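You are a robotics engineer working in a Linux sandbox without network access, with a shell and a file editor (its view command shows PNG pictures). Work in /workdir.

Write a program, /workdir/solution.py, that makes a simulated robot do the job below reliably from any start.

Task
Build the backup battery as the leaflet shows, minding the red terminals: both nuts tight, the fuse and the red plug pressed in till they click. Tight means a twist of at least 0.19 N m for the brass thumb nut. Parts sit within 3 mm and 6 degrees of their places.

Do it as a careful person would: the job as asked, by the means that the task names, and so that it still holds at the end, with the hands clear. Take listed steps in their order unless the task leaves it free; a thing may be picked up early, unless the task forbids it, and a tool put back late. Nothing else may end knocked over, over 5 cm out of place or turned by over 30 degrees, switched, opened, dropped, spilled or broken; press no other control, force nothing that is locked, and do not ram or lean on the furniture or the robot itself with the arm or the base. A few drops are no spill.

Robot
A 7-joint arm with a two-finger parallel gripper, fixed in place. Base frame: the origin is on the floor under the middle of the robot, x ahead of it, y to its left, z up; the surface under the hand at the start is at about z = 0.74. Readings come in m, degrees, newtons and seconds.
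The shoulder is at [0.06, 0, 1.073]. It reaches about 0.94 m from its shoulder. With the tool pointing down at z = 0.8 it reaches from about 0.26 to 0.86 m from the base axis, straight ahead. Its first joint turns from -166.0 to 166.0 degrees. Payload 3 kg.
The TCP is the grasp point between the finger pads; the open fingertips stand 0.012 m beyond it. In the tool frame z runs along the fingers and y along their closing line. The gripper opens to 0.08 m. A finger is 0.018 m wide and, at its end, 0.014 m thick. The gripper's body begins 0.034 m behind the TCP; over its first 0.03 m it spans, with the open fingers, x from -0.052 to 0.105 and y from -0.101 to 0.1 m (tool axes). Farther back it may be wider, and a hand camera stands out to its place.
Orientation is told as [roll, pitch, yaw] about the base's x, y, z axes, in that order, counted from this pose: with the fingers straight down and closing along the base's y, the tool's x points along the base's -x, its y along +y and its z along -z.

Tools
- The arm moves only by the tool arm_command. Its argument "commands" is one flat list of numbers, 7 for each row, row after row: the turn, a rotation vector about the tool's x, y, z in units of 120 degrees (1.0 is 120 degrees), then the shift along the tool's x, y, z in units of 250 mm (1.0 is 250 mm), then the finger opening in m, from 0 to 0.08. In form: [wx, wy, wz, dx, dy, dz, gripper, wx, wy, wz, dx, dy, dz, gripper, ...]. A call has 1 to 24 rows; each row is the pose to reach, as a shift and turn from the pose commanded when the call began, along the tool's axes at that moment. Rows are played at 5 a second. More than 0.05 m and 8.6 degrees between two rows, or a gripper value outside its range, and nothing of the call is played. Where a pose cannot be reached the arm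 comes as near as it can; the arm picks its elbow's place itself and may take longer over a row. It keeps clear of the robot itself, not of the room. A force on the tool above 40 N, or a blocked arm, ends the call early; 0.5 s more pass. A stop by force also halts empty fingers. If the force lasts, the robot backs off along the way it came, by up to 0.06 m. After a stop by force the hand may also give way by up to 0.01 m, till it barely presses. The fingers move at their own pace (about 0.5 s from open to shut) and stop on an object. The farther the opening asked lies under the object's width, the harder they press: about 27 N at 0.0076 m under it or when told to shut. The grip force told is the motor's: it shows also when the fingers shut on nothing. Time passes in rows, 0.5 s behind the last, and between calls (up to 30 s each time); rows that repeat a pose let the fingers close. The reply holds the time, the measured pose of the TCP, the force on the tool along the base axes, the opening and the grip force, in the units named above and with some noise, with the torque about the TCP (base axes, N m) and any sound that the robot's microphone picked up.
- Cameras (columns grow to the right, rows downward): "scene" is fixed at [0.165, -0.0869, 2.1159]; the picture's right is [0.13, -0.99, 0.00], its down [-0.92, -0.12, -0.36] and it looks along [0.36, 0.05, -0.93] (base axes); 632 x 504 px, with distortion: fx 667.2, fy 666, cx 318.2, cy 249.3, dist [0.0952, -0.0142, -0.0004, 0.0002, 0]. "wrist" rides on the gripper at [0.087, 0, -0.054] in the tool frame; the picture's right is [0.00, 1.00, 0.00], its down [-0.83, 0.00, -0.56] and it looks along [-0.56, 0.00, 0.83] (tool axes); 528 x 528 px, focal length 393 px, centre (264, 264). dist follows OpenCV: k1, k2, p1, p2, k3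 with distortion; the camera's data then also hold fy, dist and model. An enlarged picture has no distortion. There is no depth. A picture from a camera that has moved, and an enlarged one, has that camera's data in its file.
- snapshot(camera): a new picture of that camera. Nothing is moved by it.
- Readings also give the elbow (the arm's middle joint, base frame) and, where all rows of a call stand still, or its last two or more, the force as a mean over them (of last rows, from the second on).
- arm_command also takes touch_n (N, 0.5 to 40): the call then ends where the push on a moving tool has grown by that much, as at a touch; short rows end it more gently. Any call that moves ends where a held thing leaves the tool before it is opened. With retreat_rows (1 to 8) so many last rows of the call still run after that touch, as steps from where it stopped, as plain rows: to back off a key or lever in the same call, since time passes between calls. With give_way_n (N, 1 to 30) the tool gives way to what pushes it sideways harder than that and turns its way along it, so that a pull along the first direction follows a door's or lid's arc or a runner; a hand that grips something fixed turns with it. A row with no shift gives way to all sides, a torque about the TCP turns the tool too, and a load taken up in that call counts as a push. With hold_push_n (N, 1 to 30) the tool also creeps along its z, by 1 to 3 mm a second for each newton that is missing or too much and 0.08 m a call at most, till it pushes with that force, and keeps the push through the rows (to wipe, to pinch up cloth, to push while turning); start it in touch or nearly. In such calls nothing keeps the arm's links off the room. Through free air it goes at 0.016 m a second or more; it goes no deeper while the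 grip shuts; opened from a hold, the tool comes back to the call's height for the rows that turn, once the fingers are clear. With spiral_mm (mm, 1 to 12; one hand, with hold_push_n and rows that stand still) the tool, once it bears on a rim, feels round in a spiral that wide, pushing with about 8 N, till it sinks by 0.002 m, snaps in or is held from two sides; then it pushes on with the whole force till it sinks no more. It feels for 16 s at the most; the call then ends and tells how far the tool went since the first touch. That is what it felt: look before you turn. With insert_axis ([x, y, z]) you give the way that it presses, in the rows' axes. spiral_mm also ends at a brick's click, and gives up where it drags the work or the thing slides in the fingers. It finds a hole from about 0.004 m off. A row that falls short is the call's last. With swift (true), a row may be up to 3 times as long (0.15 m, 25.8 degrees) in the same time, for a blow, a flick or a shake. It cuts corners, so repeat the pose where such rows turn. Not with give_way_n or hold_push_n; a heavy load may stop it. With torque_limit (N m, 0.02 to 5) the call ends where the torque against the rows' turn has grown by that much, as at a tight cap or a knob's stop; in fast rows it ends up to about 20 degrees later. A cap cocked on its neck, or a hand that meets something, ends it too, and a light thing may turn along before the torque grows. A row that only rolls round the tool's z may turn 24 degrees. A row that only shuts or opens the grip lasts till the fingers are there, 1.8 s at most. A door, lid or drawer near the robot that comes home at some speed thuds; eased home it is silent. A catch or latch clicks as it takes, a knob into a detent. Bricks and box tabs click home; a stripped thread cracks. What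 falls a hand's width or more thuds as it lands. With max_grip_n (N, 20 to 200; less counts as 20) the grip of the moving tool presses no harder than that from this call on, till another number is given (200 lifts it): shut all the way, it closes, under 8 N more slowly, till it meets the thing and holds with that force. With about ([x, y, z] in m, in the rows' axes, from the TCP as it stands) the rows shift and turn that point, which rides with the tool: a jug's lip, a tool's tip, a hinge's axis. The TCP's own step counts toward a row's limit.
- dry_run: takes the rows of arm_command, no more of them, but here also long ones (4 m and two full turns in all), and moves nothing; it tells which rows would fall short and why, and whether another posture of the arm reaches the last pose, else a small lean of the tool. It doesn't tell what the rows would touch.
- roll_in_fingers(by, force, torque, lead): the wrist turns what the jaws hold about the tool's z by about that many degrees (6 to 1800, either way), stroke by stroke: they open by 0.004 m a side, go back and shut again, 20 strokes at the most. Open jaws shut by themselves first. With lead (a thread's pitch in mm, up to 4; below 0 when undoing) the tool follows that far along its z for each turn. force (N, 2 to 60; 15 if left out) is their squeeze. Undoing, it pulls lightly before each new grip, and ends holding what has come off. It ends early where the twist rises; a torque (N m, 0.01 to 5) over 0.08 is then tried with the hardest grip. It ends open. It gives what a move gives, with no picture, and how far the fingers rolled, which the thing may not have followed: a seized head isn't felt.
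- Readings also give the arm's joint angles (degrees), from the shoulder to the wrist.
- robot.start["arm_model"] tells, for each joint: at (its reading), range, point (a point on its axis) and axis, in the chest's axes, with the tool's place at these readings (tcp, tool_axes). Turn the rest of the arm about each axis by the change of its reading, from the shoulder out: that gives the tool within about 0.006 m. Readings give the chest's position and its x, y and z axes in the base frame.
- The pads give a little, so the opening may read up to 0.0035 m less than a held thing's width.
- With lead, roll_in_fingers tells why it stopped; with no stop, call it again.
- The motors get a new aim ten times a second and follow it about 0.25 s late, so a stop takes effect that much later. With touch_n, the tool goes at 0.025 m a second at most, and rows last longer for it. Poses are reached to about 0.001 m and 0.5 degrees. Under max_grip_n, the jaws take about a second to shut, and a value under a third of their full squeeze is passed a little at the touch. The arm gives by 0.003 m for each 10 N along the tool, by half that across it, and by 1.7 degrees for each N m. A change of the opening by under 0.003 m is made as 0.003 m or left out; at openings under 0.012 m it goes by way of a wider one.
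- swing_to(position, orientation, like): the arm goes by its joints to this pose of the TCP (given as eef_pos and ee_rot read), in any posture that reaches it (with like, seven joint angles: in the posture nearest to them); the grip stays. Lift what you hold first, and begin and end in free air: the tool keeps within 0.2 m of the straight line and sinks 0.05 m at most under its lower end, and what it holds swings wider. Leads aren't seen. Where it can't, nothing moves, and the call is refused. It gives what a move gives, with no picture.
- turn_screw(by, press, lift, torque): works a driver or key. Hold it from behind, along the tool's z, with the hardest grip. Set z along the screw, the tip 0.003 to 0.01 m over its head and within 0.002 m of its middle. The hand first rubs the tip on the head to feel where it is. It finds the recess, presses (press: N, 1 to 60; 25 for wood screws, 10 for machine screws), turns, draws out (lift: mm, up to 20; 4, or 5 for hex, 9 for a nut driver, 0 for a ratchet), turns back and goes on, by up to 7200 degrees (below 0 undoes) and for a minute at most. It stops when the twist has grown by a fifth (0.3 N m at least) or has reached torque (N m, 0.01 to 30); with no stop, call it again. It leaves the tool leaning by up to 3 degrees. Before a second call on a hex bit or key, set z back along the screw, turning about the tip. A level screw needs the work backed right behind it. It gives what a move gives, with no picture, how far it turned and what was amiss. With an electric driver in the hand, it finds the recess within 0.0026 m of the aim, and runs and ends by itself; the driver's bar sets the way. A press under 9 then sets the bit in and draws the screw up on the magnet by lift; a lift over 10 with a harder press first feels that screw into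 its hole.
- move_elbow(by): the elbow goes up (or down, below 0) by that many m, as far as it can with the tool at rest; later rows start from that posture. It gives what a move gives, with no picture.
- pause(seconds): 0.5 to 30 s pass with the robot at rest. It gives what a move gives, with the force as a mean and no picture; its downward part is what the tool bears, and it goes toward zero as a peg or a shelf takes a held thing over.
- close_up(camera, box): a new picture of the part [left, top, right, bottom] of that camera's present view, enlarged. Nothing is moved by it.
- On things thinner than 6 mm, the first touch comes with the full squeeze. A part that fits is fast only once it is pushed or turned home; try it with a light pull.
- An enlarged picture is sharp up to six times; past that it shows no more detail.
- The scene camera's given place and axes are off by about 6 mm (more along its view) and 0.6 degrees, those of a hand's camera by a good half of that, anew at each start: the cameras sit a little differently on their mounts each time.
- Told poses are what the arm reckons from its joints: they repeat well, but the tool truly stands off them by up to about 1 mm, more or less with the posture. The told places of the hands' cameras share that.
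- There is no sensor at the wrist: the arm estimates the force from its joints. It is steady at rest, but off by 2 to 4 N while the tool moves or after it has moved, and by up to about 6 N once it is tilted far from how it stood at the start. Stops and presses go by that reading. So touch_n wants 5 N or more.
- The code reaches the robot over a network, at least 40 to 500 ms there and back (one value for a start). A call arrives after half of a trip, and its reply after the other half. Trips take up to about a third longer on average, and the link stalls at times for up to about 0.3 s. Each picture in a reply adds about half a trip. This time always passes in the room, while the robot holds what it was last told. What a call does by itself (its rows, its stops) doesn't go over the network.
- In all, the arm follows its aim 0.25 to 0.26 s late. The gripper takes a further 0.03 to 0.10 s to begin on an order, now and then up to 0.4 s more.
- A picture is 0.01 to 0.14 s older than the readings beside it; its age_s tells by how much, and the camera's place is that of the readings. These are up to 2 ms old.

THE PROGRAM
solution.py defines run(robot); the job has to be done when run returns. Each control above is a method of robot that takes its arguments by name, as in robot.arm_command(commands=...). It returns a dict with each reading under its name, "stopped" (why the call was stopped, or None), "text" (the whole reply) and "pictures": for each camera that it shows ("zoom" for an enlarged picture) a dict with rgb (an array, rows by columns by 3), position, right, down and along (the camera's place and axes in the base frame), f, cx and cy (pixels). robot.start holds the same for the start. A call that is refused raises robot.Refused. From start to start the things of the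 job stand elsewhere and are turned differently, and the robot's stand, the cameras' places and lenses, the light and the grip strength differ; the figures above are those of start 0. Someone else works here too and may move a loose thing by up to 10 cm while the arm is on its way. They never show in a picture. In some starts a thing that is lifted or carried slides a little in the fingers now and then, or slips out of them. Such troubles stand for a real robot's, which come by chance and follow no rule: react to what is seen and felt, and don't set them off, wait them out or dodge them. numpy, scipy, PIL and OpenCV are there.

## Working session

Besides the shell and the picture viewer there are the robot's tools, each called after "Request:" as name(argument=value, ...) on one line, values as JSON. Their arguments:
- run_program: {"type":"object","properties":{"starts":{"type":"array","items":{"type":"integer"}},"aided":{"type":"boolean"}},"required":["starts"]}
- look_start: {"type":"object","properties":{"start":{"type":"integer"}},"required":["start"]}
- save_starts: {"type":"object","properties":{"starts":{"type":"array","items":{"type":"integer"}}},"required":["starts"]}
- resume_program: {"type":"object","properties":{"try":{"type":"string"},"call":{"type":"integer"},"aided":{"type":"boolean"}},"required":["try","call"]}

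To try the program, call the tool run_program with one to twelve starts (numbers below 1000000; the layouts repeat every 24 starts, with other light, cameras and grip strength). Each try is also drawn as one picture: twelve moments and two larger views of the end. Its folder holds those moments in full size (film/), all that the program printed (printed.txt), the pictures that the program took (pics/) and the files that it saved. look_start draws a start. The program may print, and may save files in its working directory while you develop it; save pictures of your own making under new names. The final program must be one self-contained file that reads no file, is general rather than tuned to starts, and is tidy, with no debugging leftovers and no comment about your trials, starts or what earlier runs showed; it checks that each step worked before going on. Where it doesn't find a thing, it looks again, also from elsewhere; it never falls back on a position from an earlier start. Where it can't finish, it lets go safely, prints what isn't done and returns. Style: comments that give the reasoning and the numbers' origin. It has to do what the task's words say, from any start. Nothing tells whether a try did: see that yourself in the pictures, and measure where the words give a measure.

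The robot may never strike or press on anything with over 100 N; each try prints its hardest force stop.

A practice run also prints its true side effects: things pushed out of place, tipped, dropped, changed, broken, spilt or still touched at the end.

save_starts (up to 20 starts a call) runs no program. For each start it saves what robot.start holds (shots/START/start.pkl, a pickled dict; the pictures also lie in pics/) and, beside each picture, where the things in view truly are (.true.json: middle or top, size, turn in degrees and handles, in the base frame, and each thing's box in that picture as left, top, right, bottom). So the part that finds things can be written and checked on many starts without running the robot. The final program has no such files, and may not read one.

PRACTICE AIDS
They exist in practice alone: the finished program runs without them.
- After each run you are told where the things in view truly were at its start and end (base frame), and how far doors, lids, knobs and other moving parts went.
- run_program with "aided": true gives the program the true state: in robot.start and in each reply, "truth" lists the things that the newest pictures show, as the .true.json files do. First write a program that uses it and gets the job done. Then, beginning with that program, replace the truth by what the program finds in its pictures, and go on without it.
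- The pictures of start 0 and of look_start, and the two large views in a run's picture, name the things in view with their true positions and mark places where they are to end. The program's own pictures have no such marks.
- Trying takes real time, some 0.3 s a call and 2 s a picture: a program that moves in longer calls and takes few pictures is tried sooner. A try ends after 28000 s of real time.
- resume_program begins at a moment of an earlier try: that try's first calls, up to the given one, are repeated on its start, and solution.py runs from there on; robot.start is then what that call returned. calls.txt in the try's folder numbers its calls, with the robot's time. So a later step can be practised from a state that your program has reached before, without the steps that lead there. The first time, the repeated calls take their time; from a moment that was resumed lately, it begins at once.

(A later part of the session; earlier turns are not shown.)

```bash
cd /workdir && cat src/i_plan.py
```

```text
# ---------------------------------------------------------------- the leaflet's steps

class Seat:
    """Where a part belongs: its pose in the frame's axes (mm), and the earlier parts that it fits to
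    (0 is the frame, 1 the first cell put in, and so on). At the height gate over the seat it first meets
    them; at the height stop it comes to rest, if it has to be screwed or pressed from there. aside is
    how far it keeps off a pillar till it is past that pillar's top."""

    def __init__(self, label, name, place, on, gate, stop=0, spin=0, aside=0):
        self.label, self.name, self.on, self.T = label, name, on, pose(rz(spin), np.array(place) * MM)
        self.gate, self.stop, self.aside = gate * MM, stop * MM, aside * MM

    def turned(self, spin):
        seat = copy.copy(self)
        seat.T = self.T @ pose(rz(spin))
        return seat


CELL_GATE, DIVIDER_GATE = 42.5 - FLOOR, FLOOR + 88 - RIB_TOP
LINK_Z, LID_Z, LINK_GATE = FLOOR + DISC_TOP, PILLAR_TOP + LID_TOP, POST_TOP - DISC_TOP
SEATS = [
    Seat("the frame", "frame", (0, 0, 0), (), 0),
    # Cells 1 and 3 have their red terminals at the back, then cells 2 and 4 have them in front.
    Seat("cell 1", "cell", (-1.5 * PITCH, 0, FLOOR), (0,), CELL_GATE, aside=2.5),
    Seat("cell 3", "cell", (0.5 * PITCH, 0, FLOOR), (0,), CELL_GATE),
    Seat("cell 2", "cell", (-0.5 * PITCH, 0, FLOOR), (0,), CELL_GATE, spin=180),
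    Seat("cell 4", "cell", (1.5 * PITCH, 0, FLOOR), (0,), CELL_GATE, spin=180, aside=1.8),
    Seat("the left divider", "divider", (-PITCH, 0, RIB_TOP), (1, 3), DIVIDER_GATE),
    Seat("the middle divider", "divider", (0, 0, RIB_TOP), (3, 2), DIVIDER_GATE),
    Seat("the right divider", "divider", (PITCH, 0, RIB_TOP), (2, 4), DIVIDER_GATE),
    Seat("the rear link", "link", (0, POST_Y, LINK_Z), (3, 2), LINK_GATE),
    Seat("the left front link", "link", (-PITCH, -POST_Y, LINK_Z), (1, 3), LINK_GATE),
    Seat("the right front link", "link", (PITCH, -POST_Y, LINK_Z), (2, 4), LINK_GATE),
    Seat("the lid", "lid", (0, 0, PILLAR_TOP), (0,), STUD_TOP - PILLAR_TOP),
    Seat("the left nut", "nut", (-STUD_X, 0, LID_Z), (0,), STUD_TOP - LID_Z, stop=6),
    Seat("the right nut", "nut", (STUD_X, 0, LID_Z), (0,), STUD_TOP - LID_Z, stop=6),
    Seat("the fuse", "fuse", (-SOCKET_X, 0, PILLAR_TOP + FUSE_SEAT - BLADE), (11,), BLADE, stop=6.5),
    Seat("the plug", "plug", (SOCKET_X, 0, PILLAR_TOP + PLUG_SEAT - PIN), (11,), PIN, stop=1.5),
]


def seat_pose(seat, built):
    """The seat as the parts that it fits to now stand."""
    poses = [built[k].T @ inv(SEATS[k].T) @ seat.T for k in seat.on]
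    T = between(poses[0], poses[-1], 0.5)
    return pose(tipping(T[:3, 2], UP) @ T[:3, :3], T[:3, 3])


# ---------------------------------------------------------------- choosing grips

HOVER = 0.09  # from this far over a grip the hand camera has the part in the middle of its picture
PUT_DOWN = {  # the ways that a part stays put on the bare table
    "cell": [np.eye(3), ry(90), ry(-90), rx(90), rx(-90)], "link": [np.eye(3), rx(90), rx(-90), rx(180)],
    "nut": [np.eye(3), rx(90), rx(-90), rx(180)], "lid": [rx(28), rx(90), rx(-90), rx(115), rx(-115)],
    "divider": [ry(90), ry(-90)], "fuse": [ry(90), ry(-90), rx(90), rx(-90)], "plug": [ry(108), ry(-108), rx(90), rx(-90)]}

ROOM_ON_HOLDER = Shape([block("table", 0, 0, 70, 44, 0, 20)])
SLOTS = {"fuse": (-SLOT_X, BLADE, 180), "plug": (SLOT_X, PIN, 30)}  # in the holder: place, depth, steps of turn


def ajar(width):
    """The least opening that frees a part; under 12 mm the jaws would go by way of a wider one.
    With no width, they stay shut to push."""
    return max(width + 5 * MM, 13 * MM) if width else 0.0


def way_up(tools):
    """The way out of a grip: as near to straight up as the pads' faces allow."""
    return unit(UP - tools[..., 2:3, 1] * tools[..., :3, 1])


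class Station:
    """A pose of a part, what each grip costs there (inf where it won't do), and the arm's postures.
    If it is in a seat, stop is how far over its final place."""

    def __init__(self, bench, part, T, grips, seat=None, stop=0.0, room=1 * MM):
        self.T, self.seat, self.stop = T, seat, stop
        self.rest, self.in_holder = self, False  # rest is the station that the part drops into when it is let go
        self.rise = HOVER
        if seat:  # so far over all that is built that a part which has slid in the fingers still clears it
            top = max(thing.corners[:, 2].max() for thing in bench.built)
            self.rise = top + 28 * MM - part.at(T).corners[:, 2].min()
        tools, kin = T @ grips.poses, bench.arm.kin
        self.costs, self.postures = np.full(len(tools), np.inf), np.zeros((len(tools), 7))
        gaps, ways = np.zeros(len(tools)), way_up(tools) * self.rise
        usable = (tools[:, 2, 2] < -0.15) & (np.abs(tools[:, 2, 1]) < 0.65)
        if seat:
            usable &= grips.costs < Grips.MAKESHIFT
        for width in np.unique(grips.widths):
            k = np.nonzero(usable & (grips.widths == width))[0]
            k = k[clearance(tools[k], hand(ajar(width)), [TABLE_TOP, part.at(T)], ways[k], 2 * MM) > room - 1 * MM]
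            gaps[k] = clearance(tools[k], hand(ajar(width)), bench.obstacles(part), ways[k], 7 * MM)
        k = np.nonzero(gaps > room)[0]
        if len(k):
            low, reached = kin.postures(tools[k])
            high, lifted = kin.solve(pose(p=ways[k]) @ tools[k], low, steps=20)
            # The robot picks its elbow's place itself, so the links are given 8 mm more room than the hand.
            gaps[k] = np.minimum(gaps[k], np.minimum(bench.arm_room(low), bench.arm_room(high)) - 8 * MM)
            lean = np.degrees(np.arccos(-tools[k, 2, 2].clip(-1)))
            cramped = (20 - np.minimum(kin.room(low), kin.room(high))).clip(0) / 14
            cost = (lean / 45) ** 2 + 2 * (1 - gaps[k] / (7 * MM)) ** 2 + 2 * cramped ** 2
            # One mishap may be chance; after more of them at much the same tool pose, others are preferred.
            cost += 2.5 * np.maximum(0, sum(alike(tools[k], mishap) for mishap in bench.mishaps) - 1)
            if seat:  # the camera has to see the battery past the load, and sees little if it is level with it
                over = shift(z=seat.gate - stop + 0.01)
                share = bench.in_sight([bench.built[n] for n in seat.on], over @ tools[k], part.at(over @ T))
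                cost += np.where(share > 0.04, 12 * (1 - share / 0.2).clip(0), np.inf)
                eyes = (tools[k] @ bench.camera)[:, 2, 3]
                cost += 2 * (eyes < tools[k, 2, 3] + 20 * MM) + 14 * (eyes < T[2, 3] + 5 * MM)
                cost += stop * {"divider": 100, "fuse": 800}.get(part.name, 0)
            self.costs[k], self.postures[k] = np.where(reached & lifted & (gaps[k] > room), cost, np.inf), high


class Planner:
    REGRIP, DEAD_END = 4, 100  # the costs of putting a part down: to take it anew, or with no way on

    def __init__(self, bench):
        self.bench, self.grips = bench, {name: grips_on(name) for name in FACES}

    def goals(self, part, seat, grips):
        """The stations where the part may be let go. A divider that is a third in its gap or more slides down
        the rest by itself. The fuse stands shakily till it is home, so the grip had better take it all the way."""
        T = seat_pose(seat, self.bench.built)
        stops = {"divider": (0, 0.025, 0.048), "fuse": (0, seat.stop)}.get(part.name, (seat.stop,))
        return [Station(self.bench, part, T @ shift(z=stop) @ twin, grips, seat, stop)
                for twin in TWINS[part.name] for stop in stops]

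    def handiness(self, part):
        """How good each of the bench's places is for the part: bare, at an easy reach, near the battery."""
        bench = self.bench
        places, radius = bench.places, np.linalg.norm(bench.places[..., :2], axis=2)
        free = np.min([bench.margin.clip(None, 0.15)] + [bench.distance_to(t) for t in bench.things if t is not part], 0)
        return free - 0.3 * np.abs(radius - 0.52) - 0.06 * np.linalg.norm(places - bench.built[0].middle, axis=2)

    def bare_spots(self, part):
        """The two best spots of the table."""
        places, merit, spots = self.bench.places, self.handiness(part), []
        for _ in range(2):
            spots.append(shift(*places.reshape(-1, 3)[merit.argmax()]))
            merit[np.linalg.norm(places - spots[-1][:3, 3], axis=2) < 0.15] = -1
        return spots

    def layovers(self, part, seat, grips, thorough=False):
        """Stations on bare spots, and on the way to a seat also where the hand can lean farther: on top of
        the wooden holder, in its slots, and for the round-pinned plug in its socket, turned any way."""
        bench, spots, stations, slots = self.bench, self.bare_spots(part), [], []
        for holder in bench.named("holder") * bool(seat and part.name in ("fuse", "plug", "divider")):
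            top = upright(holder.T) @ shift(z=holder.shape.size[2])
            if clearance(top @ shift(z=0.003), [Thing("air", ROOM_ON_HOLDER, np.eye(4))], bench.obstacles(part))[0] > 0:
                spots += [top] * (part.name != "plug")
                slots = self.in_holder(part, holder, grips) if part.name in SLOTS else []
        for spot, (k, rest) in itertools.product(spots, enumerate(PUT_DOWN[part.name])):
            if thorough and spot is spots[0]:
                stations += self.on_spot(part, spot, rest, grips, [(1, 0, 0), (-1, 0, 0), (0, 1, 0), (0, -1, 0)])
            elif k == 0 or angle_between(rest[2], part.T[2, :3]) < 60:
                stations += self.on_spot(part, spot, rest, grips)
        for other in [seat.turned(spin) for spin in range(30, 360, 30) if spin != 180 and seat is SEATS[-1]]:
            stations.append(Station(bench, part, seat_pose(other, bench.built) @ shift(z=4 * MM), grips, other, 4 * MM))
        return stations + slots

    def on_spot(self, part, spot, rest, grips, axes=()):
        """The part on its rest, turned every way, and tipped about the axes by less than would topple it."""
        tips = [np.radians(0.7 * part.shape.toppling(rest, axis)) * np.array(axis) for axis in axes]
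        stations = []
        for yaw in range(0, 360, 45):
            R = spot[:3, :3] @ rz(yaw) @ turn([(0, 0, 0)] + [tip for tip in tips if np.linalg.norm(tip) > 0.15]) @ rest
            poses = laid(part.shape, R, np.tile(spot[:2, 3], (len(R), 1)), spot[2, 3] - TABLE)
            stations += self.settling(part, poses, grips)
        return stations

    def in_holder(self, part, holder, grips):
        """The slots have 2 mm of play or more: a part that is in by 6 mm may lean by 16 degrees, and rights itself."""
        (x, depth, step), stations = SLOTS[part.name], []
        for yaw in range(0, 360, step):
            mouth = holder.T @ pose(rz(yaw), (x * MM, 0, holder.shape.size[2]))
            poses = [mouth @ shift(z=-3 * MM) @ pose(ry(tilt)) @ shift(z=-3 * MM) for tilt in (0, 8, -8, 16, -16)]
            stations += self.settling(part, [mouth @ shift(z=-depth * MM)] + poses, grips)[1:]
        for station in stations:
            station.in_holder = True
        return stations

    def settling(self, part, poses, grips):
        """Stations from all of which the part settles into the first."""
        stations = [Station(self.bench, part, T, grips) for T in poses]
        for station in stations:
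            station.rest = stations[0]
            station.costs += min(gap(station.T, poses[0])[1] / 8, 3)
        return stations

    def onward(self, stations, grips):
        """For each station and grip, the cost of the cheapest chain of grips from there to the seat."""
        left = np.array([0 if station.seat in SEATS else self.DEAD_END for station in stations])
        costs = np.array([station.costs for station in stations])
        leaving = np.array([station.rest.costs for station in stations])
        for _ in range(4):
            arriving = (costs + left[:, None]).min(0) + np.where(grips.costs < Grips.MAKESHIFT, grips.costs, np.inf)
            left = np.minimum(left, (leaving + arriving).min(1) + self.REGRIP)
        return costs + left[:, None]

    def plan(self, parts, seat):
        """Which of the parts to take, with which grip, and the station to take it to. Plain ways are
        tried first, then ways by the table, then all means on one part after the other. Empty if there is no way."""
        usual, best = self.grips[seat.name], (self.DEAD_END,)
        for effort, part in itertools.product(range(3), parts):
            if best[0] < (0, 2 * self.REGRIP, self.DEAD_END)[effort]:
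                break
            grips = usual + makeshift_grips(part) if effort == 2 else usual
            start = Station(self.bench, part, part.T, grips).costs + grips.costs
            if np.isinf(start.min()):
                continue
            needed = np.isfinite(start) | (grips.costs < Grips.MAKESHIFT) & (effort > 0)
            grips, start = grips.only(needed), start[needed]
            stations = self.goals(part, seat, grips) + (self.layovers(part, seat, grips, effort == 2) if effort else [])
            totals = start + self.onward(stations, grips)
            s, g = np.unravel_index(totals.argmin(), totals.shape)
            if totals[s, g] < best[0]:
                best = totals[s, g], part, grips.only([g]), stations[s]
        return best[1:]

    def within_grasp(self, part):
        return np.isfinite(Station(self.bench, part, part.T, self.grips[part.name] + makeshift_grips(part)).costs.min())

    def seat_open(self, part, seat):
        return any(np.isfinite(goal.costs.min()) for goal in self.goals(part, seat, self.grips[seat.name]))

    def workable(self, parts, seat):
        """Whether the hand has room both at one of the parts and at the seat."""
        return any(map(self.within_grasp, parts)) and self.seat_open(parts[0], seat)

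    def clearing(self, parts, seat):
        """Where there is no plan: one for taking a part, or else a neighbour that is in the way, to a bare spot."""
        bench, movers = self.bench, parts
        if not self.workable(parts, seat):
            movers = []
            for thing in [thing for thing in bench.things if thing.name in FACES and thing not in bench.built + parts]:
                if min(np.linalg.norm(thing.middle - other.middle) for other in parts + bench.built) < 0.17:
                    bench.things.remove(thing)
                    movers += [thing] * self.workable(parts, seat)
                    bench.things.append(thing)
        for part in movers:
            if all(np.linalg.norm((part.middle - spot[:3, 3])[:2]) > 0.03 for spot in self.bare_spots(part)):
                grips = self.grips[part.name] + makeshift_grips(part)
                stations = self.layovers(part, None, grips)
                ends = [station.costs for station in stations] + [np.full(len(grips.costs), self.DEAD_END)]
                totals = Station(bench, part, part.T, grips).costs + grips.costs + ends
                s, g = np.unravel_index(totals.argmin(), totals.shape)
                if np.isfinite(totals[s, g]):
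                    return part, grips.only([g]), (stations + [None])[s]
        return ()

    def shoves(self, part):
        """The pushes that there is room for, best first: each as the pose to push from, and the way.
        A short one may nudge other loose things along, for they may end up to 5 cm out of place."""
        bench, merit, options = self.bench, self.handiness(part), []
        others, fixed = bench.obstacles(part)[1:], bench.built + bench.named("leaflet")
        for angle in range(0, 360, 20):
            grips = shoving_grips(part, rz(angle)[:, 0], bench.rng)
            start = Station(bench, part, part.T, grips).costs + grips.costs
            grips, start = grips.only(np.isfinite(start)), start[np.isfinite(start)]
            for length in (0.025, 0.04, 0.08) * bool(len(start)):
                way = length * rz(angle)[:, 0]
                nudging, blocked = (clearance(shift(*0.4 * way), [part], things, 0.6 * way)[0] < -2 * MM
                                    for things in (others, fixed))
                if blocked or nudging and length > 0.04 or bench.margin[bench.place_of(part.middle + way)] < 0.05:
                    break
                costs = start + Station(bench, part, shift(*way) @ part.T, grips).costs
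                costs[clearance(part.T @ grips.poses, hand(0), others, way) < 1 * MM] = np.inf
                if np.isfinite(costs.min()):
                    cost = costs.min() + 3 * nudging - merit[bench.place_of(part.middle + way)] / 0.005
                    options.append((cost, grips.only([costs.argmin()]), way))
        return [option[1:] for option in sorted(options, key=lambda option: option[0])]

    def shoving(self, parts):
        """Where none of the parts can be gripped: a part, and a push after which it can, if there is one.
        With no such push, any that brings it to a better place."""
        fallback = ()
        for part in parts:
            T, merit = part.T, self.handiness(part)
            for grip, way in self.shoves(part)[:12]:
                part.T = shift(*way) @ T
                freed, part.T = self.within_grasp(part), T
                if freed:
                    return part, grip, way
                gain = merit[self.bench.place_of(part.middle + way)] - merit[self.bench.place_of(part.middle)]
                fallback = fallback or (part, grip, way) * bool(gain > 0.01)
        return fallback

    def slide_grip(self, way):
        """The grip by which the battery can be slid along the way, if there is one and the way is free."""
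        bench, grips = self.bench, sliding_grips()
        frame, others = bench.built[0], bench.obstacles(*bench.built)[1:]
        on_table = bench.margin[bench.place_of(frame.middle + way)] > 0.12
        others = [thing for thing in others if thing.lift < 4 * MM or thing.name not in FACES]  # not what rides on it
        if not on_table or clearance(shift(*unit(way) * 0.004), bench.built, others, way)[0] < 3 * MM:
            return None
        costs = grips.costs + Station(bench, frame, frame.T, grips).costs
        costs[clearance(frame.T @ grips.poses, hand(0.08), others, way) < 5 * MM] = np.inf
        costs[clearance(frame.T @ grips.poses, hand(0.065), bench.built[1:]) < 1 * MM] = np.inf
        with bench.supposing(way):
            costs += Station(bench, frame, frame.T, grips).costs
        return grips.only([costs.argmin()]) if np.isfinite(costs.min()) else None

    def make_room(self, enough, distances=(0.035, 0.07, 0.11)):
        """The shortest slide of the battery after which enough() holds: its grip and its way."""
        toward_robot = -unit(self.bench.built[0].middle * (1, 1, 0))
        for distance, angle in itertools.product(distances, sorted(range(-150, 181, 30), key=abs)):
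            way = distance * rz(angle) @ toward_robot
            grip = self.slide_grip(way)
            with self.bench.supposing(way):
                if grip and enough():
                    return grip, way
        raise Setback("the hand has no room")

    def recheck(self, station):
        """The station as it is for the grip that the hand now has on its load; None if that won't do there."""
        bench = self.bench
        grip = Grips(inv(bench.in_hand), [bench.width], [0])
        fresh = Station(bench, bench.held, station.T, grip, station.seat, station.stop, room=0)
        fresh.rest, fresh.in_holder = station.rest, station.in_holder
        return fresh if np.isfinite(fresh.costs[0]) else None

    def replan(self, seat, regrip):
        """The best station for the load as it is now held, or None; with regrip, one on the table if there is any."""
        bench, load = self.bench, self.bench.load()
        grips = Grips(inv(bench.in_hand), [bench.width], [self.REGRIP]) + self.grips[load.name]
        seat = seat if seat.name == load.name else None
        for thorough in (False, True):
            stations = (self.goals(load, seat, grips) if seat else []) + self.layovers(load, seat, grips, thorough)
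            totals = self.onward(stations, grips)[:, 0] + [2 * self.DEAD_END * bool(regrip and s.seat) for s in stations]
            station = np.isfinite(totals.min()) and self.recheck(stations[totals.argmin()])
            if station:
                return station
        return None
```

```bash
cd /workdir && cat src/f_hand.py src/g_arm.py
```

```text
# ---------------------------------------------------------------- the hand and its clearance
# In mm and in the tool's axes, from the robot's description and from pictures of the hand.

PAD_MIDDLE, PAD_HALF, TIP = 2.8, 9, 12
FINGER = Shape([block("black", 0, 7.25, 18, 14.5, -6.5, TIP), block("white", 0, 18.5, 21, 16, -34.5, -23.5),
                block("white", 0, -4.5, 21, 9, -20, 0).moved(pose(rx(32), (0, 15.5 * MM, -6.5 * MM)))])
PALM = Shape([block("white", 0, 0, 41, 202, -52, -34.5), block("white", 0, 0, 50, 204, -80, -52),
              block("white", 0, 0, 64, 204, -127, -80), block("black", -36, 0, 32, 36, -85, -46),
              block("black", 0, 0, 26, 26, -13, 13).moved(pose(ry(-34), (0.093, 0, -0.067))),  # the camera
              block("black", 0, 0, 64, 22, -7, 7).moved(pose(ry(-21), (0.054, 0, -0.085))),  # its strut
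              block("white", 0, -45, 64, 92, -158, -112), peg("white", 0, 0, 98, -292, -112)])  # the last joint
# The wrist and the forearm, from the middle of the sixth joint: y is its axis, z the next or the last one's.
WRIST = Shape([block("white", -44, -5, 88, 100, -70, 50), peg("white", 0, 0, 96, -128, 55).moved(pose(rx(90)))])
FOREARM = Shape([block("white", 0, 82, 72, 56, -200, 0), peg("white", 0, 0, 112, -400, -160)])
TABLE_TOP = Thing("table", Shape([block("table", 0, 0, 3000, 3000, -100, 0)]), shift(z=TABLE))
FAR = 30 * MM  # clearances are told up to this


def fingers(T, opening):
    return [Thing("finger", FINGER, T @ pose(rz(a)) @ shift(y=opening / 2)) for a in (0, 180)]


def hand(opening):
    return fingers(np.eye(4), opening) + [Thing("palm", PALM, np.eye(4))]


def placed_boxes(boxes, T):
    boxes = boxes @ np.swapaxes(T[..., None, :3, :3], -1, -2)
    boxes[..., 0, :] += T[..., None, :3, 3]
    return boxes


def boxes_of(things):
    return np.concatenate([placed_boxes(thing.shape.boxes, thing.T) for thing in things])


def clearance(poses, moving, fixed, sweep=(0, 0, 0), far=FAR):
    """For each pose, the least gap between the moving things (given in its axes), swept along a
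    line, and the fixed ones. Two boxes and a sweep are apart along a normal of two of their edges."""
    poses = np.reshape(poses, (-1, 4, 4))
    sweep = np.broadcast_to(sweep, (len(poses), 3)) / 2
    moving, fixed = boxes_of(moving), boxes_of(fixed)
    first, second = np.triu_indices(7, 1)
    result = np.full(len(poses), far)
    for start in range(0, len(poses), 200):
        a, s = placed_boxes(moving, poses[start:start + 200]), sweep[start:start + 200]
        a[:, :, 0] += s[:, None]
        reach_a, reach_b = np.abs(a[:, :, 1:]).sum(2) + np.abs(s)[:, None] + far, np.abs(fixed[:, 1:]).sum(1)
        around = ((fixed[:, 0] - reach_b < (a[:, :, 0] + reach_a).max((0, 1)))
                  & (fixed[:, 0] + reach_b > (a[:, :, 0] - reach_a).min((0, 1)))).all(1)
        b, reach_b = fixed[around], reach_b[around]
        i, j, k = np.nonzero((np.abs(a[:, :, None, 0] - b[:, 0]) < reach_a[:, :, None] + reach_b).all(-1))
        edges = np.concatenate([a[i, j, 1:], b[k, 1:], s[i, None]], 1)
        normals = np.cross(edges[:, first], edges[:, second])
        length = np.linalg.norm(normals, axis=2)
        gaps = np.abs(normals @ (a[i, j, 0] - b[k, 0])[..., None])[..., 0]
        gaps -= np.abs(normals @ edges.transpose(0, 2, 1)).sum(2)
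        np.minimum.at(result, start + i, np.where(length > 1e-10, gaps / (length + 1e-20), -1).max(1))
    return result


# ---------------------------------------------------------------- grips
# For each part, the pairs of faces that the pads can take: the turn about the part's z from its y
# to the closing line, the width, the faces' breadth, their lower and upper ends, the heights to
# aim at (all mm), and a cost for the less handy pairs.

FACES = {
    "cell": [(0, 56, 27, 0, 87, (76, 55), 0), (90, 27, 56, 0, 87, (76, 50), 1)],
    "divider": [(0, 16, 2.6, 77, 100, (90,), 0), (90, 2.6, 16, 60, 100, (90,), 1), (0, 55, 2.6, 0, 75, (62,), 2)],
    "link": [(90, 14, 14, 5, 25, (16, 18), 0), (0, 14, 14, 5, 25, (16,), 0), (90, 44.6, 14, 0, 3.9, (4,), 4)],
    "lid": [(90, 12, 46, 17, 40, (31,), 0), (0, 48, 12, 17, 40, (31,), 0.3), (0, 70, 40, 0, 16, (8,), 3)],
    "nut": [(a, 25, 12, 4, 17, (10,), 0) for a in (0, 45, 90, 135)],
    "fuse": [(0, 29, 9, 11, 31, (22,), 0), (90, 9, 27, 11, 31, (23,), 0.3)],
    "plug": [(0, 30, 7, 17, 36.5, (27,), 0), (90, 7, 28, 17, 36.5, (28,), 0.3)],
}


class Grips:
    """Tool poses in a part's axes, with the width between the pads and a cost."""

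    MAKESHIFT = 8  # from this cost on a grip may turn the part, and only serves to move it about the table

    def __init__(self, poses, widths, costs):
        self.poses, self.widths, self.costs = np.reshape(poses, (-1, 4, 4)), np.array(widths), np.array(costs, float)

    def only(self, which):
        return Grips(self.poses[which], self.widths[which], self.costs[which])

    def __add__(self, other):
        return Grips(*(np.concatenate([a, b]) for a, b in zip(vars(self).values(), vars(other).values())))


def grips_on(name):
    """All round each pair of faces in steps of 6 degrees, with the pads on the middle or off it."""
    pad = np.array([(x, 0, z + PAD_MIDDLE) for x in np.linspace(-8.5, 8.5, 18) for z in np.linspace(-8.5, 8.5, 18)])
    part, grips = [Thing(name, SHAPES[name], np.eye(4))], Grips([], [], [])
    for spin, width, breadth, low, high, heights, extra in FACES[name]:
        full = min(breadth, 2 * PAD_HALF) * min(high - low, 2 * PAD_HALF)
        poses, costs = [], []
        for flip, lean, height in itertools.product((0, 180), range(-180, 180, 6), heights):
            R, side = ry(lean) @ rz(flip) @ DOWN, np.sign(lean)
            offsets = [(back, 0) for back in (0, 3, 6)]
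            if name == "link" and abs(lean) < 20:  # their seats are close to the studs
                offsets += itertools.product((0, 3, 6), (-4, 4))
            if breadth < 3:  # for a plate that lies flat the fingers go right down to the table
                offsets += [(0, side * (PAD_HALF * np.abs(R[0]).sum() - breadth / 2 + 0.6))] * (36 < abs(lean) < 100)
            elif breadth < 15 and 20 < abs(lean) < 160:  # the part lies low, and the tool leans over it
                offsets += [(0, side * aside) for aside in (4, 7, 9.5)]
            for back, aside in offsets:
                p = np.array([aside, 0, height]) - R[:, 2] * (PAD_MIDDLE + back)
                x, _, z = (pad @ R.T + p).T
                share = min(1, ((np.abs(x) < breadth / 2) & (z > low) & (z < high)).sum() / full)
                if share > (0.02 if breadth < 3 and aside else 0.22):
                    poses.append(pose(rz(spin)) @ pose(R, p * MM))
                    costs.append(1.5 * (1 - share) + 0.05 * (back + abs(aside)) + 0.02 * abs(heights[0] - height))
        free = clearance(poses, hand((width + 4) * MM), part, far=2 * MM) > 1 * MM
        grips += Grips(np.array(poses)[free], [width * MM] * free.sum(), np.array(costs)[free] + extra)
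    return grips


def sliding_grips():
    """Grips to slide the battery by, in the frame's axes: on a pillar from its outer side, the lower the better."""
    poses, costs = [], []
    for height, end, flip, lean in itertools.product((60, 85, 105, 115), (0, 180), (0, 180), range(0, 81, 5)):
        R = ry(lean) @ rz(flip) @ DOWN
        poses.append(pose(rz(end)) @ pose(R, (np.array([STUD_X + 1, 0, height]) - R[:, 2] * PAD_MIDDLE) * MM))
        costs.append(height / 60)
    return Grips(poses, [74 * MM] * len(poses), costs)  # wider than the pillar, so that the open jaws pass the lid


def makeshift_grips(part):
    """Level grips from all sides and all along the part as it lies, wherever two spots of it face each other."""
    points, centre, poses, widths, costs = part.surface, apply(part.T, part.shape.mass_centre), [], [], []
    square = heading(part.T[:3, np.abs(part.T[2, :3]).argmin()])
    for yaw in square + np.arange(0, 180, 15):
        along, across, height = ((points - centre) @ rz(yaw)).T
        for place in np.arange(-0.084, 0.09, 0.012):
            window = np.abs(along - place) < (PAD_HALF + 1) * MM
            if not along.min() + 4 * MM < place < along.max() - 4 * MM or not window.any():
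                continue
            top = height[window].max()
            window &= height > top - 20 * MM
            low, high = across[window].min(), across[window].max()
            near, far = (np.c_[along, height][window & (np.abs(across - side) < 1 * MM)] for side in (low, high))
            askew = KDTree(near).query(far)[0].min() / (high - low + 2 * MM)
            if high - low > 0.072 or askew > 0.35:  # about the pads' friction
                continue
            # Pinched between two level edges, a part that isn't flat tends to roll out.
            rolling = max(np.ptp(near[:, 1]), np.ptp(far[:, 1])) < 3 * MM < 0.5 * np.ptp(height[window])
            for flip, lean in itertools.product((0, 180), range(-45, 61, 15)):
                R = rz(yaw + flip) @ ry(lean) @ DOWN
                pad = centre + rz(yaw) @ (place, (low + high) / 2, top - 10 * MM)
                pad[2] = max(pad[2], TABLE + part.lift + (PAD_HALF * np.abs(R[2]).sum() + 1.2) * MM)
                poses.append(inv(part.T) @ pose(R, pad - R[:, 2] * PAD_MIDDLE * MM))
                widths.append(np.ceil((high - low) / (2 * MM)) * 2 * MM)
                costs.append(Grips.MAKESHIFT + 10 * askew + 4 * rolling + abs(place) / 0.015)
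    grips = Grips(poses, widths, costs)
    grips.costs += 3 * sum(alike(grips.poses, tried) for tried in part.tried)
    return grips


def shoving_grips(part, way, rng, count=500):
    """Poses drawn by chance, with the shut fingertips just behind the part and low enough to push it along the way."""
    across, centre = np.cross(UP, way), apply(part.T, part.shape.mass_centre)
    points = part.surface - centre
    tips = np.array(list(itertools.product((-PAD_HALF, PAD_HALF), (-14.5, 14.5), [TIP]))) * MM
    leans = np.radians(rng.uniform((-30, -45, 0), (30, 65, 0), (count, 3)))
    R = turn(rng.uniform(-np.pi, np.pi, (count, 1)) * UP) @ turn(leans) @ DOWN
    off_middle = rng.uniform(-0.6, 0.6, count)
    aside = off_middle * np.abs(points @ across).max()
    back = np.where(np.abs(points @ across - aside[:, None]) < 14 * MM, points @ way, 0).min(1)
    back -= (way @ R @ tips.T).max(1) + rng.uniform(2, 7, count) * MM
    p = centre + back[:, None] * way + aside[:, None] * across
    height = part.lift + rng.uniform(-0.5, 0.7, count).clip(0) * np.ptp(points[:, 2])
    p[:, 2] = TABLE + height.clip(0) + 1.2 * MM - (R[:, 2] @ tips.T).min(1)
    return Grips(inv(part.T) @ pose(R, p), np.zeros(count), 5 * np.abs(off_middle))


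# ---------------------------------------------------------------- moving the arm

class Setback(Exception):
    """Something went amiss that a new look and a new try may mend."""


class Arm:
    GUARD = 10  # N: clear of the 2 to 6 N by which the force is misjudged in motion

    def __init__(self, robot):
        self.robot, self.state, self.kin = robot, robot.start, Kinematics(robot.start)
        self.aim, self.asked = self.T, min(self.opening, 0.08)  # the pose and the opening last commanded
        self.tip = np.zeros(3)  # the point, in the tool's axes, whose place matters most
        self.snapped = False  # whether a catch has been heard to snap
        self.bumps = 0  # how often the robot has stopped at its own force limit

    @property
    def T(self):
        return pose(Rotation.from_euler("xyz", self.state["ee_rot"], degrees=True).as_matrix() @ DOWN,
                    self.state["eef_pos"])

    @property
    def q(self):
        return np.array(self.state["joint angles"], float)

    @property
    def opening(self):
        return float(self.state["opening"])

    def call(self, control, aim, **arguments):
        """Work one of the robot's controls. Tells whether it ran through without a stop."""
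        try:
            self.state = getattr(self.robot, control)(**arguments)
        except self.robot.Refused as refusal:
            raise Setback(f"{control} was refused: {refusal}") from None
        self.aim = self.T if self.state["stopped"] else aim
        self.bumps += "its limit" in str(self.state["stopped"])
        self.snapped |= any(word in str(self.state.get("heard")) for word in ("snap", "click"))
        return not self.state["stopped"]

    def play(self, origin, poses, jaws=None, **options):
        """One row for each pose, with an opening if given; origin stands for the pose last commanded."""
        jaws = [self.asked] * len(poses) if jaws is None else jaws
        for first in range(0, len(poses), 24):
            local, openings = inv(origin) @ np.array(poses[first:first + 24]), jaws[first:first + 24]
            rows = np.column_stack([np.degrees(rotvec_of(local[:, :3, :3])) / 120, local[:, :3, 3] / 0.25, openings])
            origin, self.asked = origin @ local[-1], openings[-1]
            if not self.call("arm_command", origin, commands=rows.ravel().tolist(), **options):
                return False
        return True

    def roll(self, angles, jaws=None, **options):
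        """Rows that only turn about the tool's z, by these angles from where it is."""
        return self.play(self.aim, [self.aim @ pose(rz(angle)) for angle in angles], jaws, **options)

    def move(self, *goals, step=0.03, **options):
        """Straight from goal to goal, at step (m) a row. The arm stays up to 1 mm off its aim, partly
        by chance and partly for good, so each move takes out 0.6 of what the last one left at the tip."""
        distance, angle = gap(self.aim, self.T)
        origin = self.T
        if distance < 3 * MM and angle < 0.6:
            origin = shift(*0.6 * (apply(self.T, self.tip) - apply(self.aim, self.tip))) @ self.aim
        poses = [origin]
        for goal in goals:
            start = poses[-1]
            distance, angle = gap(start, goal)
            n = int(max(distance / step, angle / 7)) + 1
            poses += [between(start, goal, (k + 1) / n) for k in range(n)]
        return self.play(origin, poses[1:], **options)

    def feel(self, *goals, force=GUARD):
        """Like move, but slowly, and ending at a touch."""
        return self.move(*goals, step=0.01, touch_n=force)

    def swing(self, T, q):
        """Go by the joints to posture q; where the robot declines, lead the tool the same way by rows."""
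        angles = Rotation.from_matrix(T[:3, :3] @ DOWN).as_euler("xyz", degrees=True)
        try:
            return self.call("swing_to", T, position=T[:3, 3].tolist(), orientation=angles.tolist(), like=q.tolist())
        except Setback:
            return self.move(*self.kin.forward(np.linspace(self.q, q, 12))[0][1:-1], T) and gap(self.T, T)[0] < 0.01

    def set_jaws(self, opening):
        self.roll([0] * 3, [min(opening, 0.08)] * 3)
```

```bash
cd /workdir && cat src/e_search.py src/c2_parts.py
```

```text
# ---------------------------------------------------------------- finding things

def agreement(shape, poses, views, rivals=1.0, only=SURFACES):
    """For each pose, the area (m^2, over the views) whose colours speak for it less the area that
    speaks against it, and the whole area that would show. What the things painted into the views
    explain is taken off, unless rivals is 0. Only the named surfaces count."""
    points, layer, shown = shape.patches
    shown = shown * np.isin(layer, [SURFACE_NUMBER[name] for name in only])
    score, area = np.zeros(len(poses)), np.zeros(len(poses))
    for view in views:
        local = inv(view.camera) @ poses
        R, t = local[:, :3, :3], local[:, :3, 3]
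        toward = -((R @ shape.centre + t)[:, None] @ R)[:, 0]
        placed = points @ R.transpose(0, 2, 1) + t[:, None]
        square, seen = view.lookup(placed)
        nearness = placed[..., 2].mean() / placed[..., 2].clip(0.02)  # what is nearer covers more pixels
        weight = shown[(toward @ DIRECTIONS.T).argmax(1)] * seen * nearness ** 2
        fit = view.likeness.ravel()[layer * view.depth.size + square] - rivals * view.claim.ravel()[square]
        score += (weight * fit.clip(-1)).sum(1)
        area += weight.sum(1)
    return score, area


def orient(thing, views):
    """Turn the thing end for end if its marks show better that way. Tells whether they did."""
    if thing.name == "nut" and abs(thing.T[2, 2]) < 0.9:  # round as it is, it can be gripped on the level
        thing.T = thing.T @ pose(rz(heading(thing.T[2, :2]) - 90))
    ways = thing.T @ pose(np.array([rz(0), rz(180)]))
    marks = agreement(thing.shape, ways, views, rivals=0, only=MARKS)[0]
    turned = thing.name != "plug" and marks[1] > marks[0]
    thing.T = ways[int(turned)]
    return turned


def nearest_views(views, point, count):
    """The views that show the point from nearest by, as far as it is in plain sight."""
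    def merit(view):
        local = apply(inv(view.camera), point + 25 * MM * spiral(12))
        return view.lookup(local)[1].mean() ** 2 * view.f / np.linalg.norm(local[0])
    return sorted(views, key=merit, reverse=True)[:count]


def leads(shape, views, grid, allowed):
    """Places in the grid, best first, where all views that see them show the colour of the shape's first solid."""
    votes, voters = np.zeros(grid.shape[:3]), np.full(grid.shape[:3], 0.7)
    for view in views:
        square, seen = view.lookup(apply(inv(view.camera), grid[allowed]))
        votes[allowed] += seen * (view.likeness[shape.layers[0]] - view.claim).clip(0).ravel()[square]
        voters[allowed] += seen
    step = grid[1, 0, 0, 0] - grid[0, 0, 0, 0]
    evidence = ndimage.gaussian_filter((votes / voters) ** 2, max(0.6, 0.2 * shape.radius / step), mode="constant")
    evidence *= allowed
    peaks = (evidence == ndimage.maximum_filter(evidence, 2 * int(0.7 * shape.radius / step) + 1)) & (evidence > 0.02)
    return grid[peaks][np.argsort(-evidence[peaks])]


def laid(shape, R, xy, lift):
    """Poses with these turns, the middle over xy and the lowest point lift above the table."""
    height = TABLE + lift - (R[:, 2] @ shape.tips.T).min(1)
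    return pose(R, np.column_stack([xy, height]) - R @ shape.centre)


def search(shape, views, lead, rng, rests):
    """Poses near the lead that the colours agree with, best first: random poses on the rests to begin
    with, then the best of them, of as many rests as may be, are each improved by ever smaller changes.
    Only one in three may leave the table."""
    n, chains, brood = 3000, 18, 24
    rest = rng.integers(len(rests), size=n)
    R = turn(rng.uniform(-np.pi, np.pi, (n, 1)) * UP) @ rests[rest]
    xy = lead[:2] + rng.normal(size=(n, 2)) * 0.35 * shape.radius
    lift = (lead[2] - TABLE + (R[:, 2] @ shape.tips.T).min(1) + rng.normal(size=n) * 5 * MM).clip(0)
    free = rng.random(n) < 1 / 3
    lift *= free
    order = np.argsort(-agreement(shape, laid(shape, R, xy, lift), views)[0])[:100]
    kind = (2 * rest + free)[order]
    best = order[np.argsort(np.tril(kind == kind[:, None]).sum(1), kind="stable")[:chains]]
    for size in np.geomspace(1, 0.1, 14):
        R, xy, lift, free = (np.repeat(a[best], brood, 0) for a in (R, xy, lift, free))
        change = rng.normal(size=(len(R), 6)) * size * (rng.random((len(R), 6)) < (0.3, 0.3, 0.7, 0.7, 0.7, 0.3))
        change[::brood] = 0
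        R = turn(change[:, :3] * 0.3) @ R
        xy, lift = xy + change[:, 3:5] * 0.2 * shape.radius, (lift + change[:, 5] * 0.2 * shape.radius).clip(0) * free
        score = agreement(shape, laid(shape, R, xy, lift), views)[0]
        best = score.reshape(chains, brood).argmax(1) + brood * np.arange(chains)
    return laid(shape, R, xy, lift)[best[np.argsort(-score[best])]]


def search_held(load, views, tool, rng):
    """Poses of a part between the pads that the colours agree with, best first. It may have slid
    along them and swivelled round the closing line."""
    chains, brood, scale = 6, 40, (0.25, 5 * MM, 7 * MM)

    def poses(x):
        slid = pose(turn(x[:, :1] * (0, 1, 0)), x[:, 1:2] * (1, 0, 0) + x[:, 2:] * UP)
        return tool @ shift(z=6 * MM) @ slid @ shift(z=-6 * MM) @ inv(tool) @ load.T

    low, high = (-1, -12 * MM, -8 * MM), (1, 12 * MM, 20 * MM)  # farther, and the pads would have lost it
    x = (rng.normal(size=(1500, 3)) * scale * (1.6, 1, 1) + (0, 0, 4 * MM)).clip(low, high)
    x = x[np.argsort(-agreement(load.shape, poses(x), views)[0])[:chains]]
    for size in np.geomspace(0.5, 0.05, 8):
        change = rng.normal(size=(chains * brood, 3)) * scale * size
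        change[::brood] = 0
        x = (np.repeat(x, brood, 0) + change).clip(low, high)
        score = agreement(load.shape, poses(x), views)[0].reshape(chains, brood)
        x = x[score.argmax(1) + brood * np.arange(chains)]
    return poses(x[np.argsort(-score.max(1))])


def rested(thing, rests, lift=0.0):
    """The pose of the thing put flat on the nearest of its rests, lift over the table, and the turn that takes."""
    up = rests[(rests[:, 2] @ thing.T[2, :3]).argmax(), 2]
    R = tipping(thing.T[:3, :3] @ up, UP) @ thing.T[:3, :3]
    return laid(thing.shape, R[None], thing.middle[None, :2], lift)[0], angle_between(up, thing.T[2, :3])


def settle(thing, views, others, rests, spreads):
    """Fit the thing's edges, freely and, if that may be so, as lying flat on the table or on what is
    under its middle. Returns the share of its edges that were found."""
    others = [other for other in others if other is not thing]
    free = adjust([thing], views, others, spreads, ANYHOW)
    under = min([other.shape.cast(apply(inv(other.T), thing.middle), -other.T[2:3, :3])[0][0] for other in others] + [1])
    floor = max(0, thing.middle[2] - under - TABLE) if thing.lift > 3 * MM else 0
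    T, tilt = rested(thing, rests, floor)
    if tilt < 25 and -10 * MM < thing.lift - floor < 5 * MM:
        flat = thing.at(T)
        found = adjust([flat], views, others, spreads[-3:], ON_TABLE)
        if found > 0.93 * free:
            thing.T = flat.T
            return found
    thing.T = shift(z=max(0, -thing.lift - 1 * MM)) @ thing.T
    return free


def white_of(views):
    """The table top fills most of the pictures and is their brightest wide surface."""
    pixels = np.concatenate([view.rgb[::4, ::4].reshape(-1, 3) for view in views]).astype(np.float32)
    low, high = np.percentile(pixels[:, 1], (65, 95))
    return np.median(pixels[(pixels[:, 1] >= low) & (pixels[:, 1] <= high)], 0)


def table_margin(views, places):
    """How far inside the table's outline each of a grid of places lies."""
    votes = np.zeros(places.shape[:2])
    for view in views:
        square, seen = view.lookup(apply(inv(view.camera), places))
        bare = view.likeness[[SURFACE_NUMBER["table"], SURFACE_NUMBER["shadow"]]].max(0).ravel()[square] > -0.1
        votes += seen * np.where(bare, 1, -1)
    regions = ndimage.label(ndimage.binary_opening(votes > 0, iterations=2))[0]
    top = regions == np.bincount(regions[regions > 0]).argmax()
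    sides = ConvexHull(places[top][:, :2]).equations
    return -(places[..., :2] @ sides[:, :2].T + sides[:, 2]).max(-1)


def landmarks(views):
    """Points in space that two of the views both show."""
    sift, features, points = cv2.SIFT_create(1500), [], [np.zeros((0, 3))]
    for view in views:
        keys, looks = sift.detectAndCompute(cv2.cvtColor(view.rgb, cv2.COLOR_RGB2GRAY), None)
        if len(keys) > 2:
            features.append((view.eye, unit(view.rays([np.add(k.pt, 0.5) for k in keys])), looks))
    for (a, rays_a, looks_a), (b, rays_b, looks_b) in itertools.combinations(features, 2):
        pairs = [(m.queryIdx, m.trainIdx) for m, second in cv2.BFMatcher().knnMatch(looks_a, looks_b, k=2)
                 if m.distance < 0.8 * second.distance]
        i, j = np.array(pairs, int).reshape(-1, 2).T
        u, v = rays_a[i], rays_b[j]
        n = np.cross(u, v)
        s, t = ((np.cross(b - a, w) * n).sum(1, keepdims=True) / ((n * n).sum(1, keepdims=True) + 1e-12)
                for w in (v, u))
        meet = (np.linalg.norm(a + s * u - b - t * v, axis=1) < 6 * MM) & (np.linalg.norm(n, axis=1) > 0.14)
        points.append((a + s * u)[meet & (np.minimum(s, t)[:, 0] > 0.1)])
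    return np.concatenate(points)


def find_leaflet(views):
    """The leaflet, an A3 card that leans back by 30 degrees, from the print on it: a list of one or none."""
    points = landmarks(views)
    points = points[(points[:, 2] > TABLE + 0.015) & (points[:, 2] < TABLE + 0.27)]
    if len(points) < 20:
        return []
    attitudes = turn(np.radians(np.arange(0, 360, 0.5))[:, None] * UP) @ rx(-30)
    depths = np.sort(attitudes[:, :, 1] @ points.T, axis=1)
    counts = np.array([np.searchsorted(d, d + 8 * MM) - np.arange(len(d)) for d in depths])
    k, first = np.unravel_index(counts.argmax(), counts.shape)
    if counts[k, first] < 20:
        return []
    R, local = attitudes[k], points @ attitudes[k]
    local = local[np.abs(local[:, 1] - depths[k, first] - 4 * MM) < 4.1 * MM]
    left, right = np.percentile(local[:, 0], (1, 99))
    middle = R @ ((left + right) / 2, np.median(local[:, 1]), 0)
    # The print spans 385 mm; what wasn't seen of it may lie on either side. The stand is behind the card.
    width = 425 + max(0, 385 - (right - left) / MM)
    return [Thing("leaflet", Shape([block("table", 0, 29, width, 60, 0, 305)]),
                  pose(R, middle + R[:, 2] * (TABLE - middle[2]) / R[2, 2]))]

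# ---------------------------------------------------------------- the parts
# Sizes in mm, measured on enlarged pictures from several sides. Each part has its origin at the
# middle of its foot and stands as in the finished battery: x runs along the frame, to the right
# as the leaflet shows it, and y to the back, away from the label.

PITCH = 30.6  # from cell to cell: 27 of cell and a gap of 3.6 for the divider
STUD_X = 68.8
POST_Y = 18
FLOOR, RIB_TOP, PILLAR_TOP, STUD_TOP = 8.5, 23, 128.8, 163
DISC_TOP, POST_TOP = 91, 101  # on a cell
LID_TOP, FUSE_SEAT, PLUG_SEAT, SOCKET_X = 16, 28, 30, 36  # on the lid
BLADE, PIN = 10.2, 12  # what the fuse and the plug sink in by
SLOT_X = 24  # on the holder
LEAD = 1  # of the studs' thread
SIDES = (-1, 1)

SHAPES = {
    "frame": Shape(
        [block("grey", 0, 0, 189.6, 99.6, 0, FLOOR), block("label", 0, -32.4, 80.5, 0.1, 12.6, 36.3)]
        + [block("grey", s * STUD_X, 0, 17.6, 64.6, FLOOR, PILLAR_TOP) for s in SIDES]
        + [peg("steel", s * STUD_X, 0, 5.8, PILLAR_TOP, STUD_TOP, top=1) for s in SIDES]
        + [block("grey", 0, s * 30.45, 120, 3.7, FLOOR, 42.5) for s in SIDES]
        + [block("grey", k * PITCH, 0, 2.2, 57.2, FLOOR, RIB_TOP) for k in (-1, 0, 1)]),
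    "cell": Shape(
        [block("blue", 0, 0, 27, 56, 0, 84), block("white", 0, 0, 27, 56, 84, 88, top=1),
         peg("red", 0, POST_Y, 17, 88, DISC_TOP), peg("black", 0, -POST_Y, 17, 88, DISC_TOP)]
        + [peg("steel", 0, s * POST_Y, 6, DISC_TOP, POST_TOP, top=1) for s in SIDES]),
    "divider": Shape([block("green", 0, 0, 2.5, 55, 0, 73.4), block("green", 0, 0, 2.5, 16, 73.4, 100)]),
    "link": Shape(
        [block("orange", 0, 0, 14, 14, 3.9, 26, top=1.5), block("copper", 0, 0, 44.6, 14, 0, 3.9)],
        [hole(s * PITCH / 2, 0, 8, z, facing) for s in SIDES for z, facing in ((3.9, 1), (0, -1))]),
    "lid": Shape(
        [block("black", 0, 0, 171.8, 69.9, 0, LID_TOP), block("silver", 0, 0, 12, 48, LID_TOP, 42, top=2),
         block("silver", -SOCKET_X, 0, 14, 36, LID_TOP, FUSE_SEAT), peg("steel", SOCKET_X, 0, 22, LID_TOP, PLUG_SEAT)]
        + [peg(colour, s * 50, 26, 12, LID_TOP, 21.6) for s, colour in zip(SIDES, ("red", "black"))]
        + [peg(colour, s * 1.5 * PITCH, POST_Y, 16, -24, 0) for s, colour in zip(SIDES, ("red", "black"))],
        [hole(s * STUD_X, 0, 7.7, LID_TOP) for s in SIDES]
        + [slot(-SOCKET_X, 0, 4.2, 23.3, FUSE_SEAT), hole(SOCKET_X, 0, 14, PLUG_SEAT)]),
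    "nut": Shape([peg("brass", 0, 0, 25, 4, 17), peg("brass", 0, 0, 17.5, 0, 4)], [hole(0, 0, 6.7, 17), hole(0, 0, 6.7, 0, -1)]),
    "fuse": Shape([block("yellow", 0, 0, 9, 29, BLADE, 32.1, top=1),
                   block("steel", 0, 0, 2.7, 22, 0, BLADE, foot=0.9)]),
    "plug": Shape([block("red", 0, 0, 7, 30, 15.8, 37.6, foot=1.4, top=1.4), peg("red", 0, 0, 20, PIN, 15.8),
                   peg("red", 0, 0, 11.8, 0, PIN, foot=1.15)]),
    # The wooden aids: a holder for fuse and plug, the dividers' rack, a rail and a stand.
    "holder": Shape([block("wood", 0, 0, 90, 44, 0, 16)], [slot(-SLOT_X, 0, 6.1, 25, 16), slot(SLOT_X, 0, 13.7, 13.7, 16)]),
    "rack": Shape([block("wood", 0, 0, 120, 72, 0, 6)]
                  + [block("wood", 40 * k + 5 * s, 0, 6, 72, 6, 30) for k in (-1, 0, 1) for s in SIDES]),
    "rail": Shape([block("wood", 0, 0, 120, 60, 0, 6)] + [block("wood", 0, 7 * s, 120, 6, 6, 14) for s in SIDES]),
    "stand": Shape([block("wood", 0, 0, 170, 80, 0, 6)] + [block("wood", 79 * s, 0, 6, 80, 6, 31.6) for s in SIDES]),
}

STOCK = dict(cell=4, lid=1, divider=3, fuse=1, plug=1, link=3, stand=1, rail=1, holder=1, rack=1, nut=2)
RACK_SLOTS = [shift(40 * MM * k, 0, 6 * MM) for k in (-1, 0, 1)]

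# The ways that things may lie: the frame and the aids are never upset; a part lies on one of
# the large faces of its hull, or stands.
STANDING = np.eye(3)[None]
RESTS = dict.fromkeys(("frame", "holder", "rack", "rail", "stand"), STANDING)
RESTS.update({name: np.concatenate([STANDING, shape.rests]) for name, shape in SHAPES.items() if name not in RESTS})
RESTS["nut"] = np.array([np.eye(3), rx(180), rx(90)])

# The turns that leave a part looking and fitting the same.
TWINS = {name: [pose(rz(a)) for a in range(0, 360, step)] for name, step in dict(
    cell=360, lid=360, divider=180, link=180, fuse=180, plug=180, nut=45).items()}
OVERTURNED = pose(rx(180), (0, 0, 21 * MM))  # a nut the other way up, with its knurl in the same place


def nearest_twin(name, T, other):
    if name == "nut":  # round, for all that matters
        return pose(tipping(other[:3, 2], T[:3, 2]) @ other[:3, :3], T[:3, 3])
    return min((T @ twin for twin in TWINS.get(name, [np.eye(4)])), key=lambda twin: gap(twin, other)[1])
```

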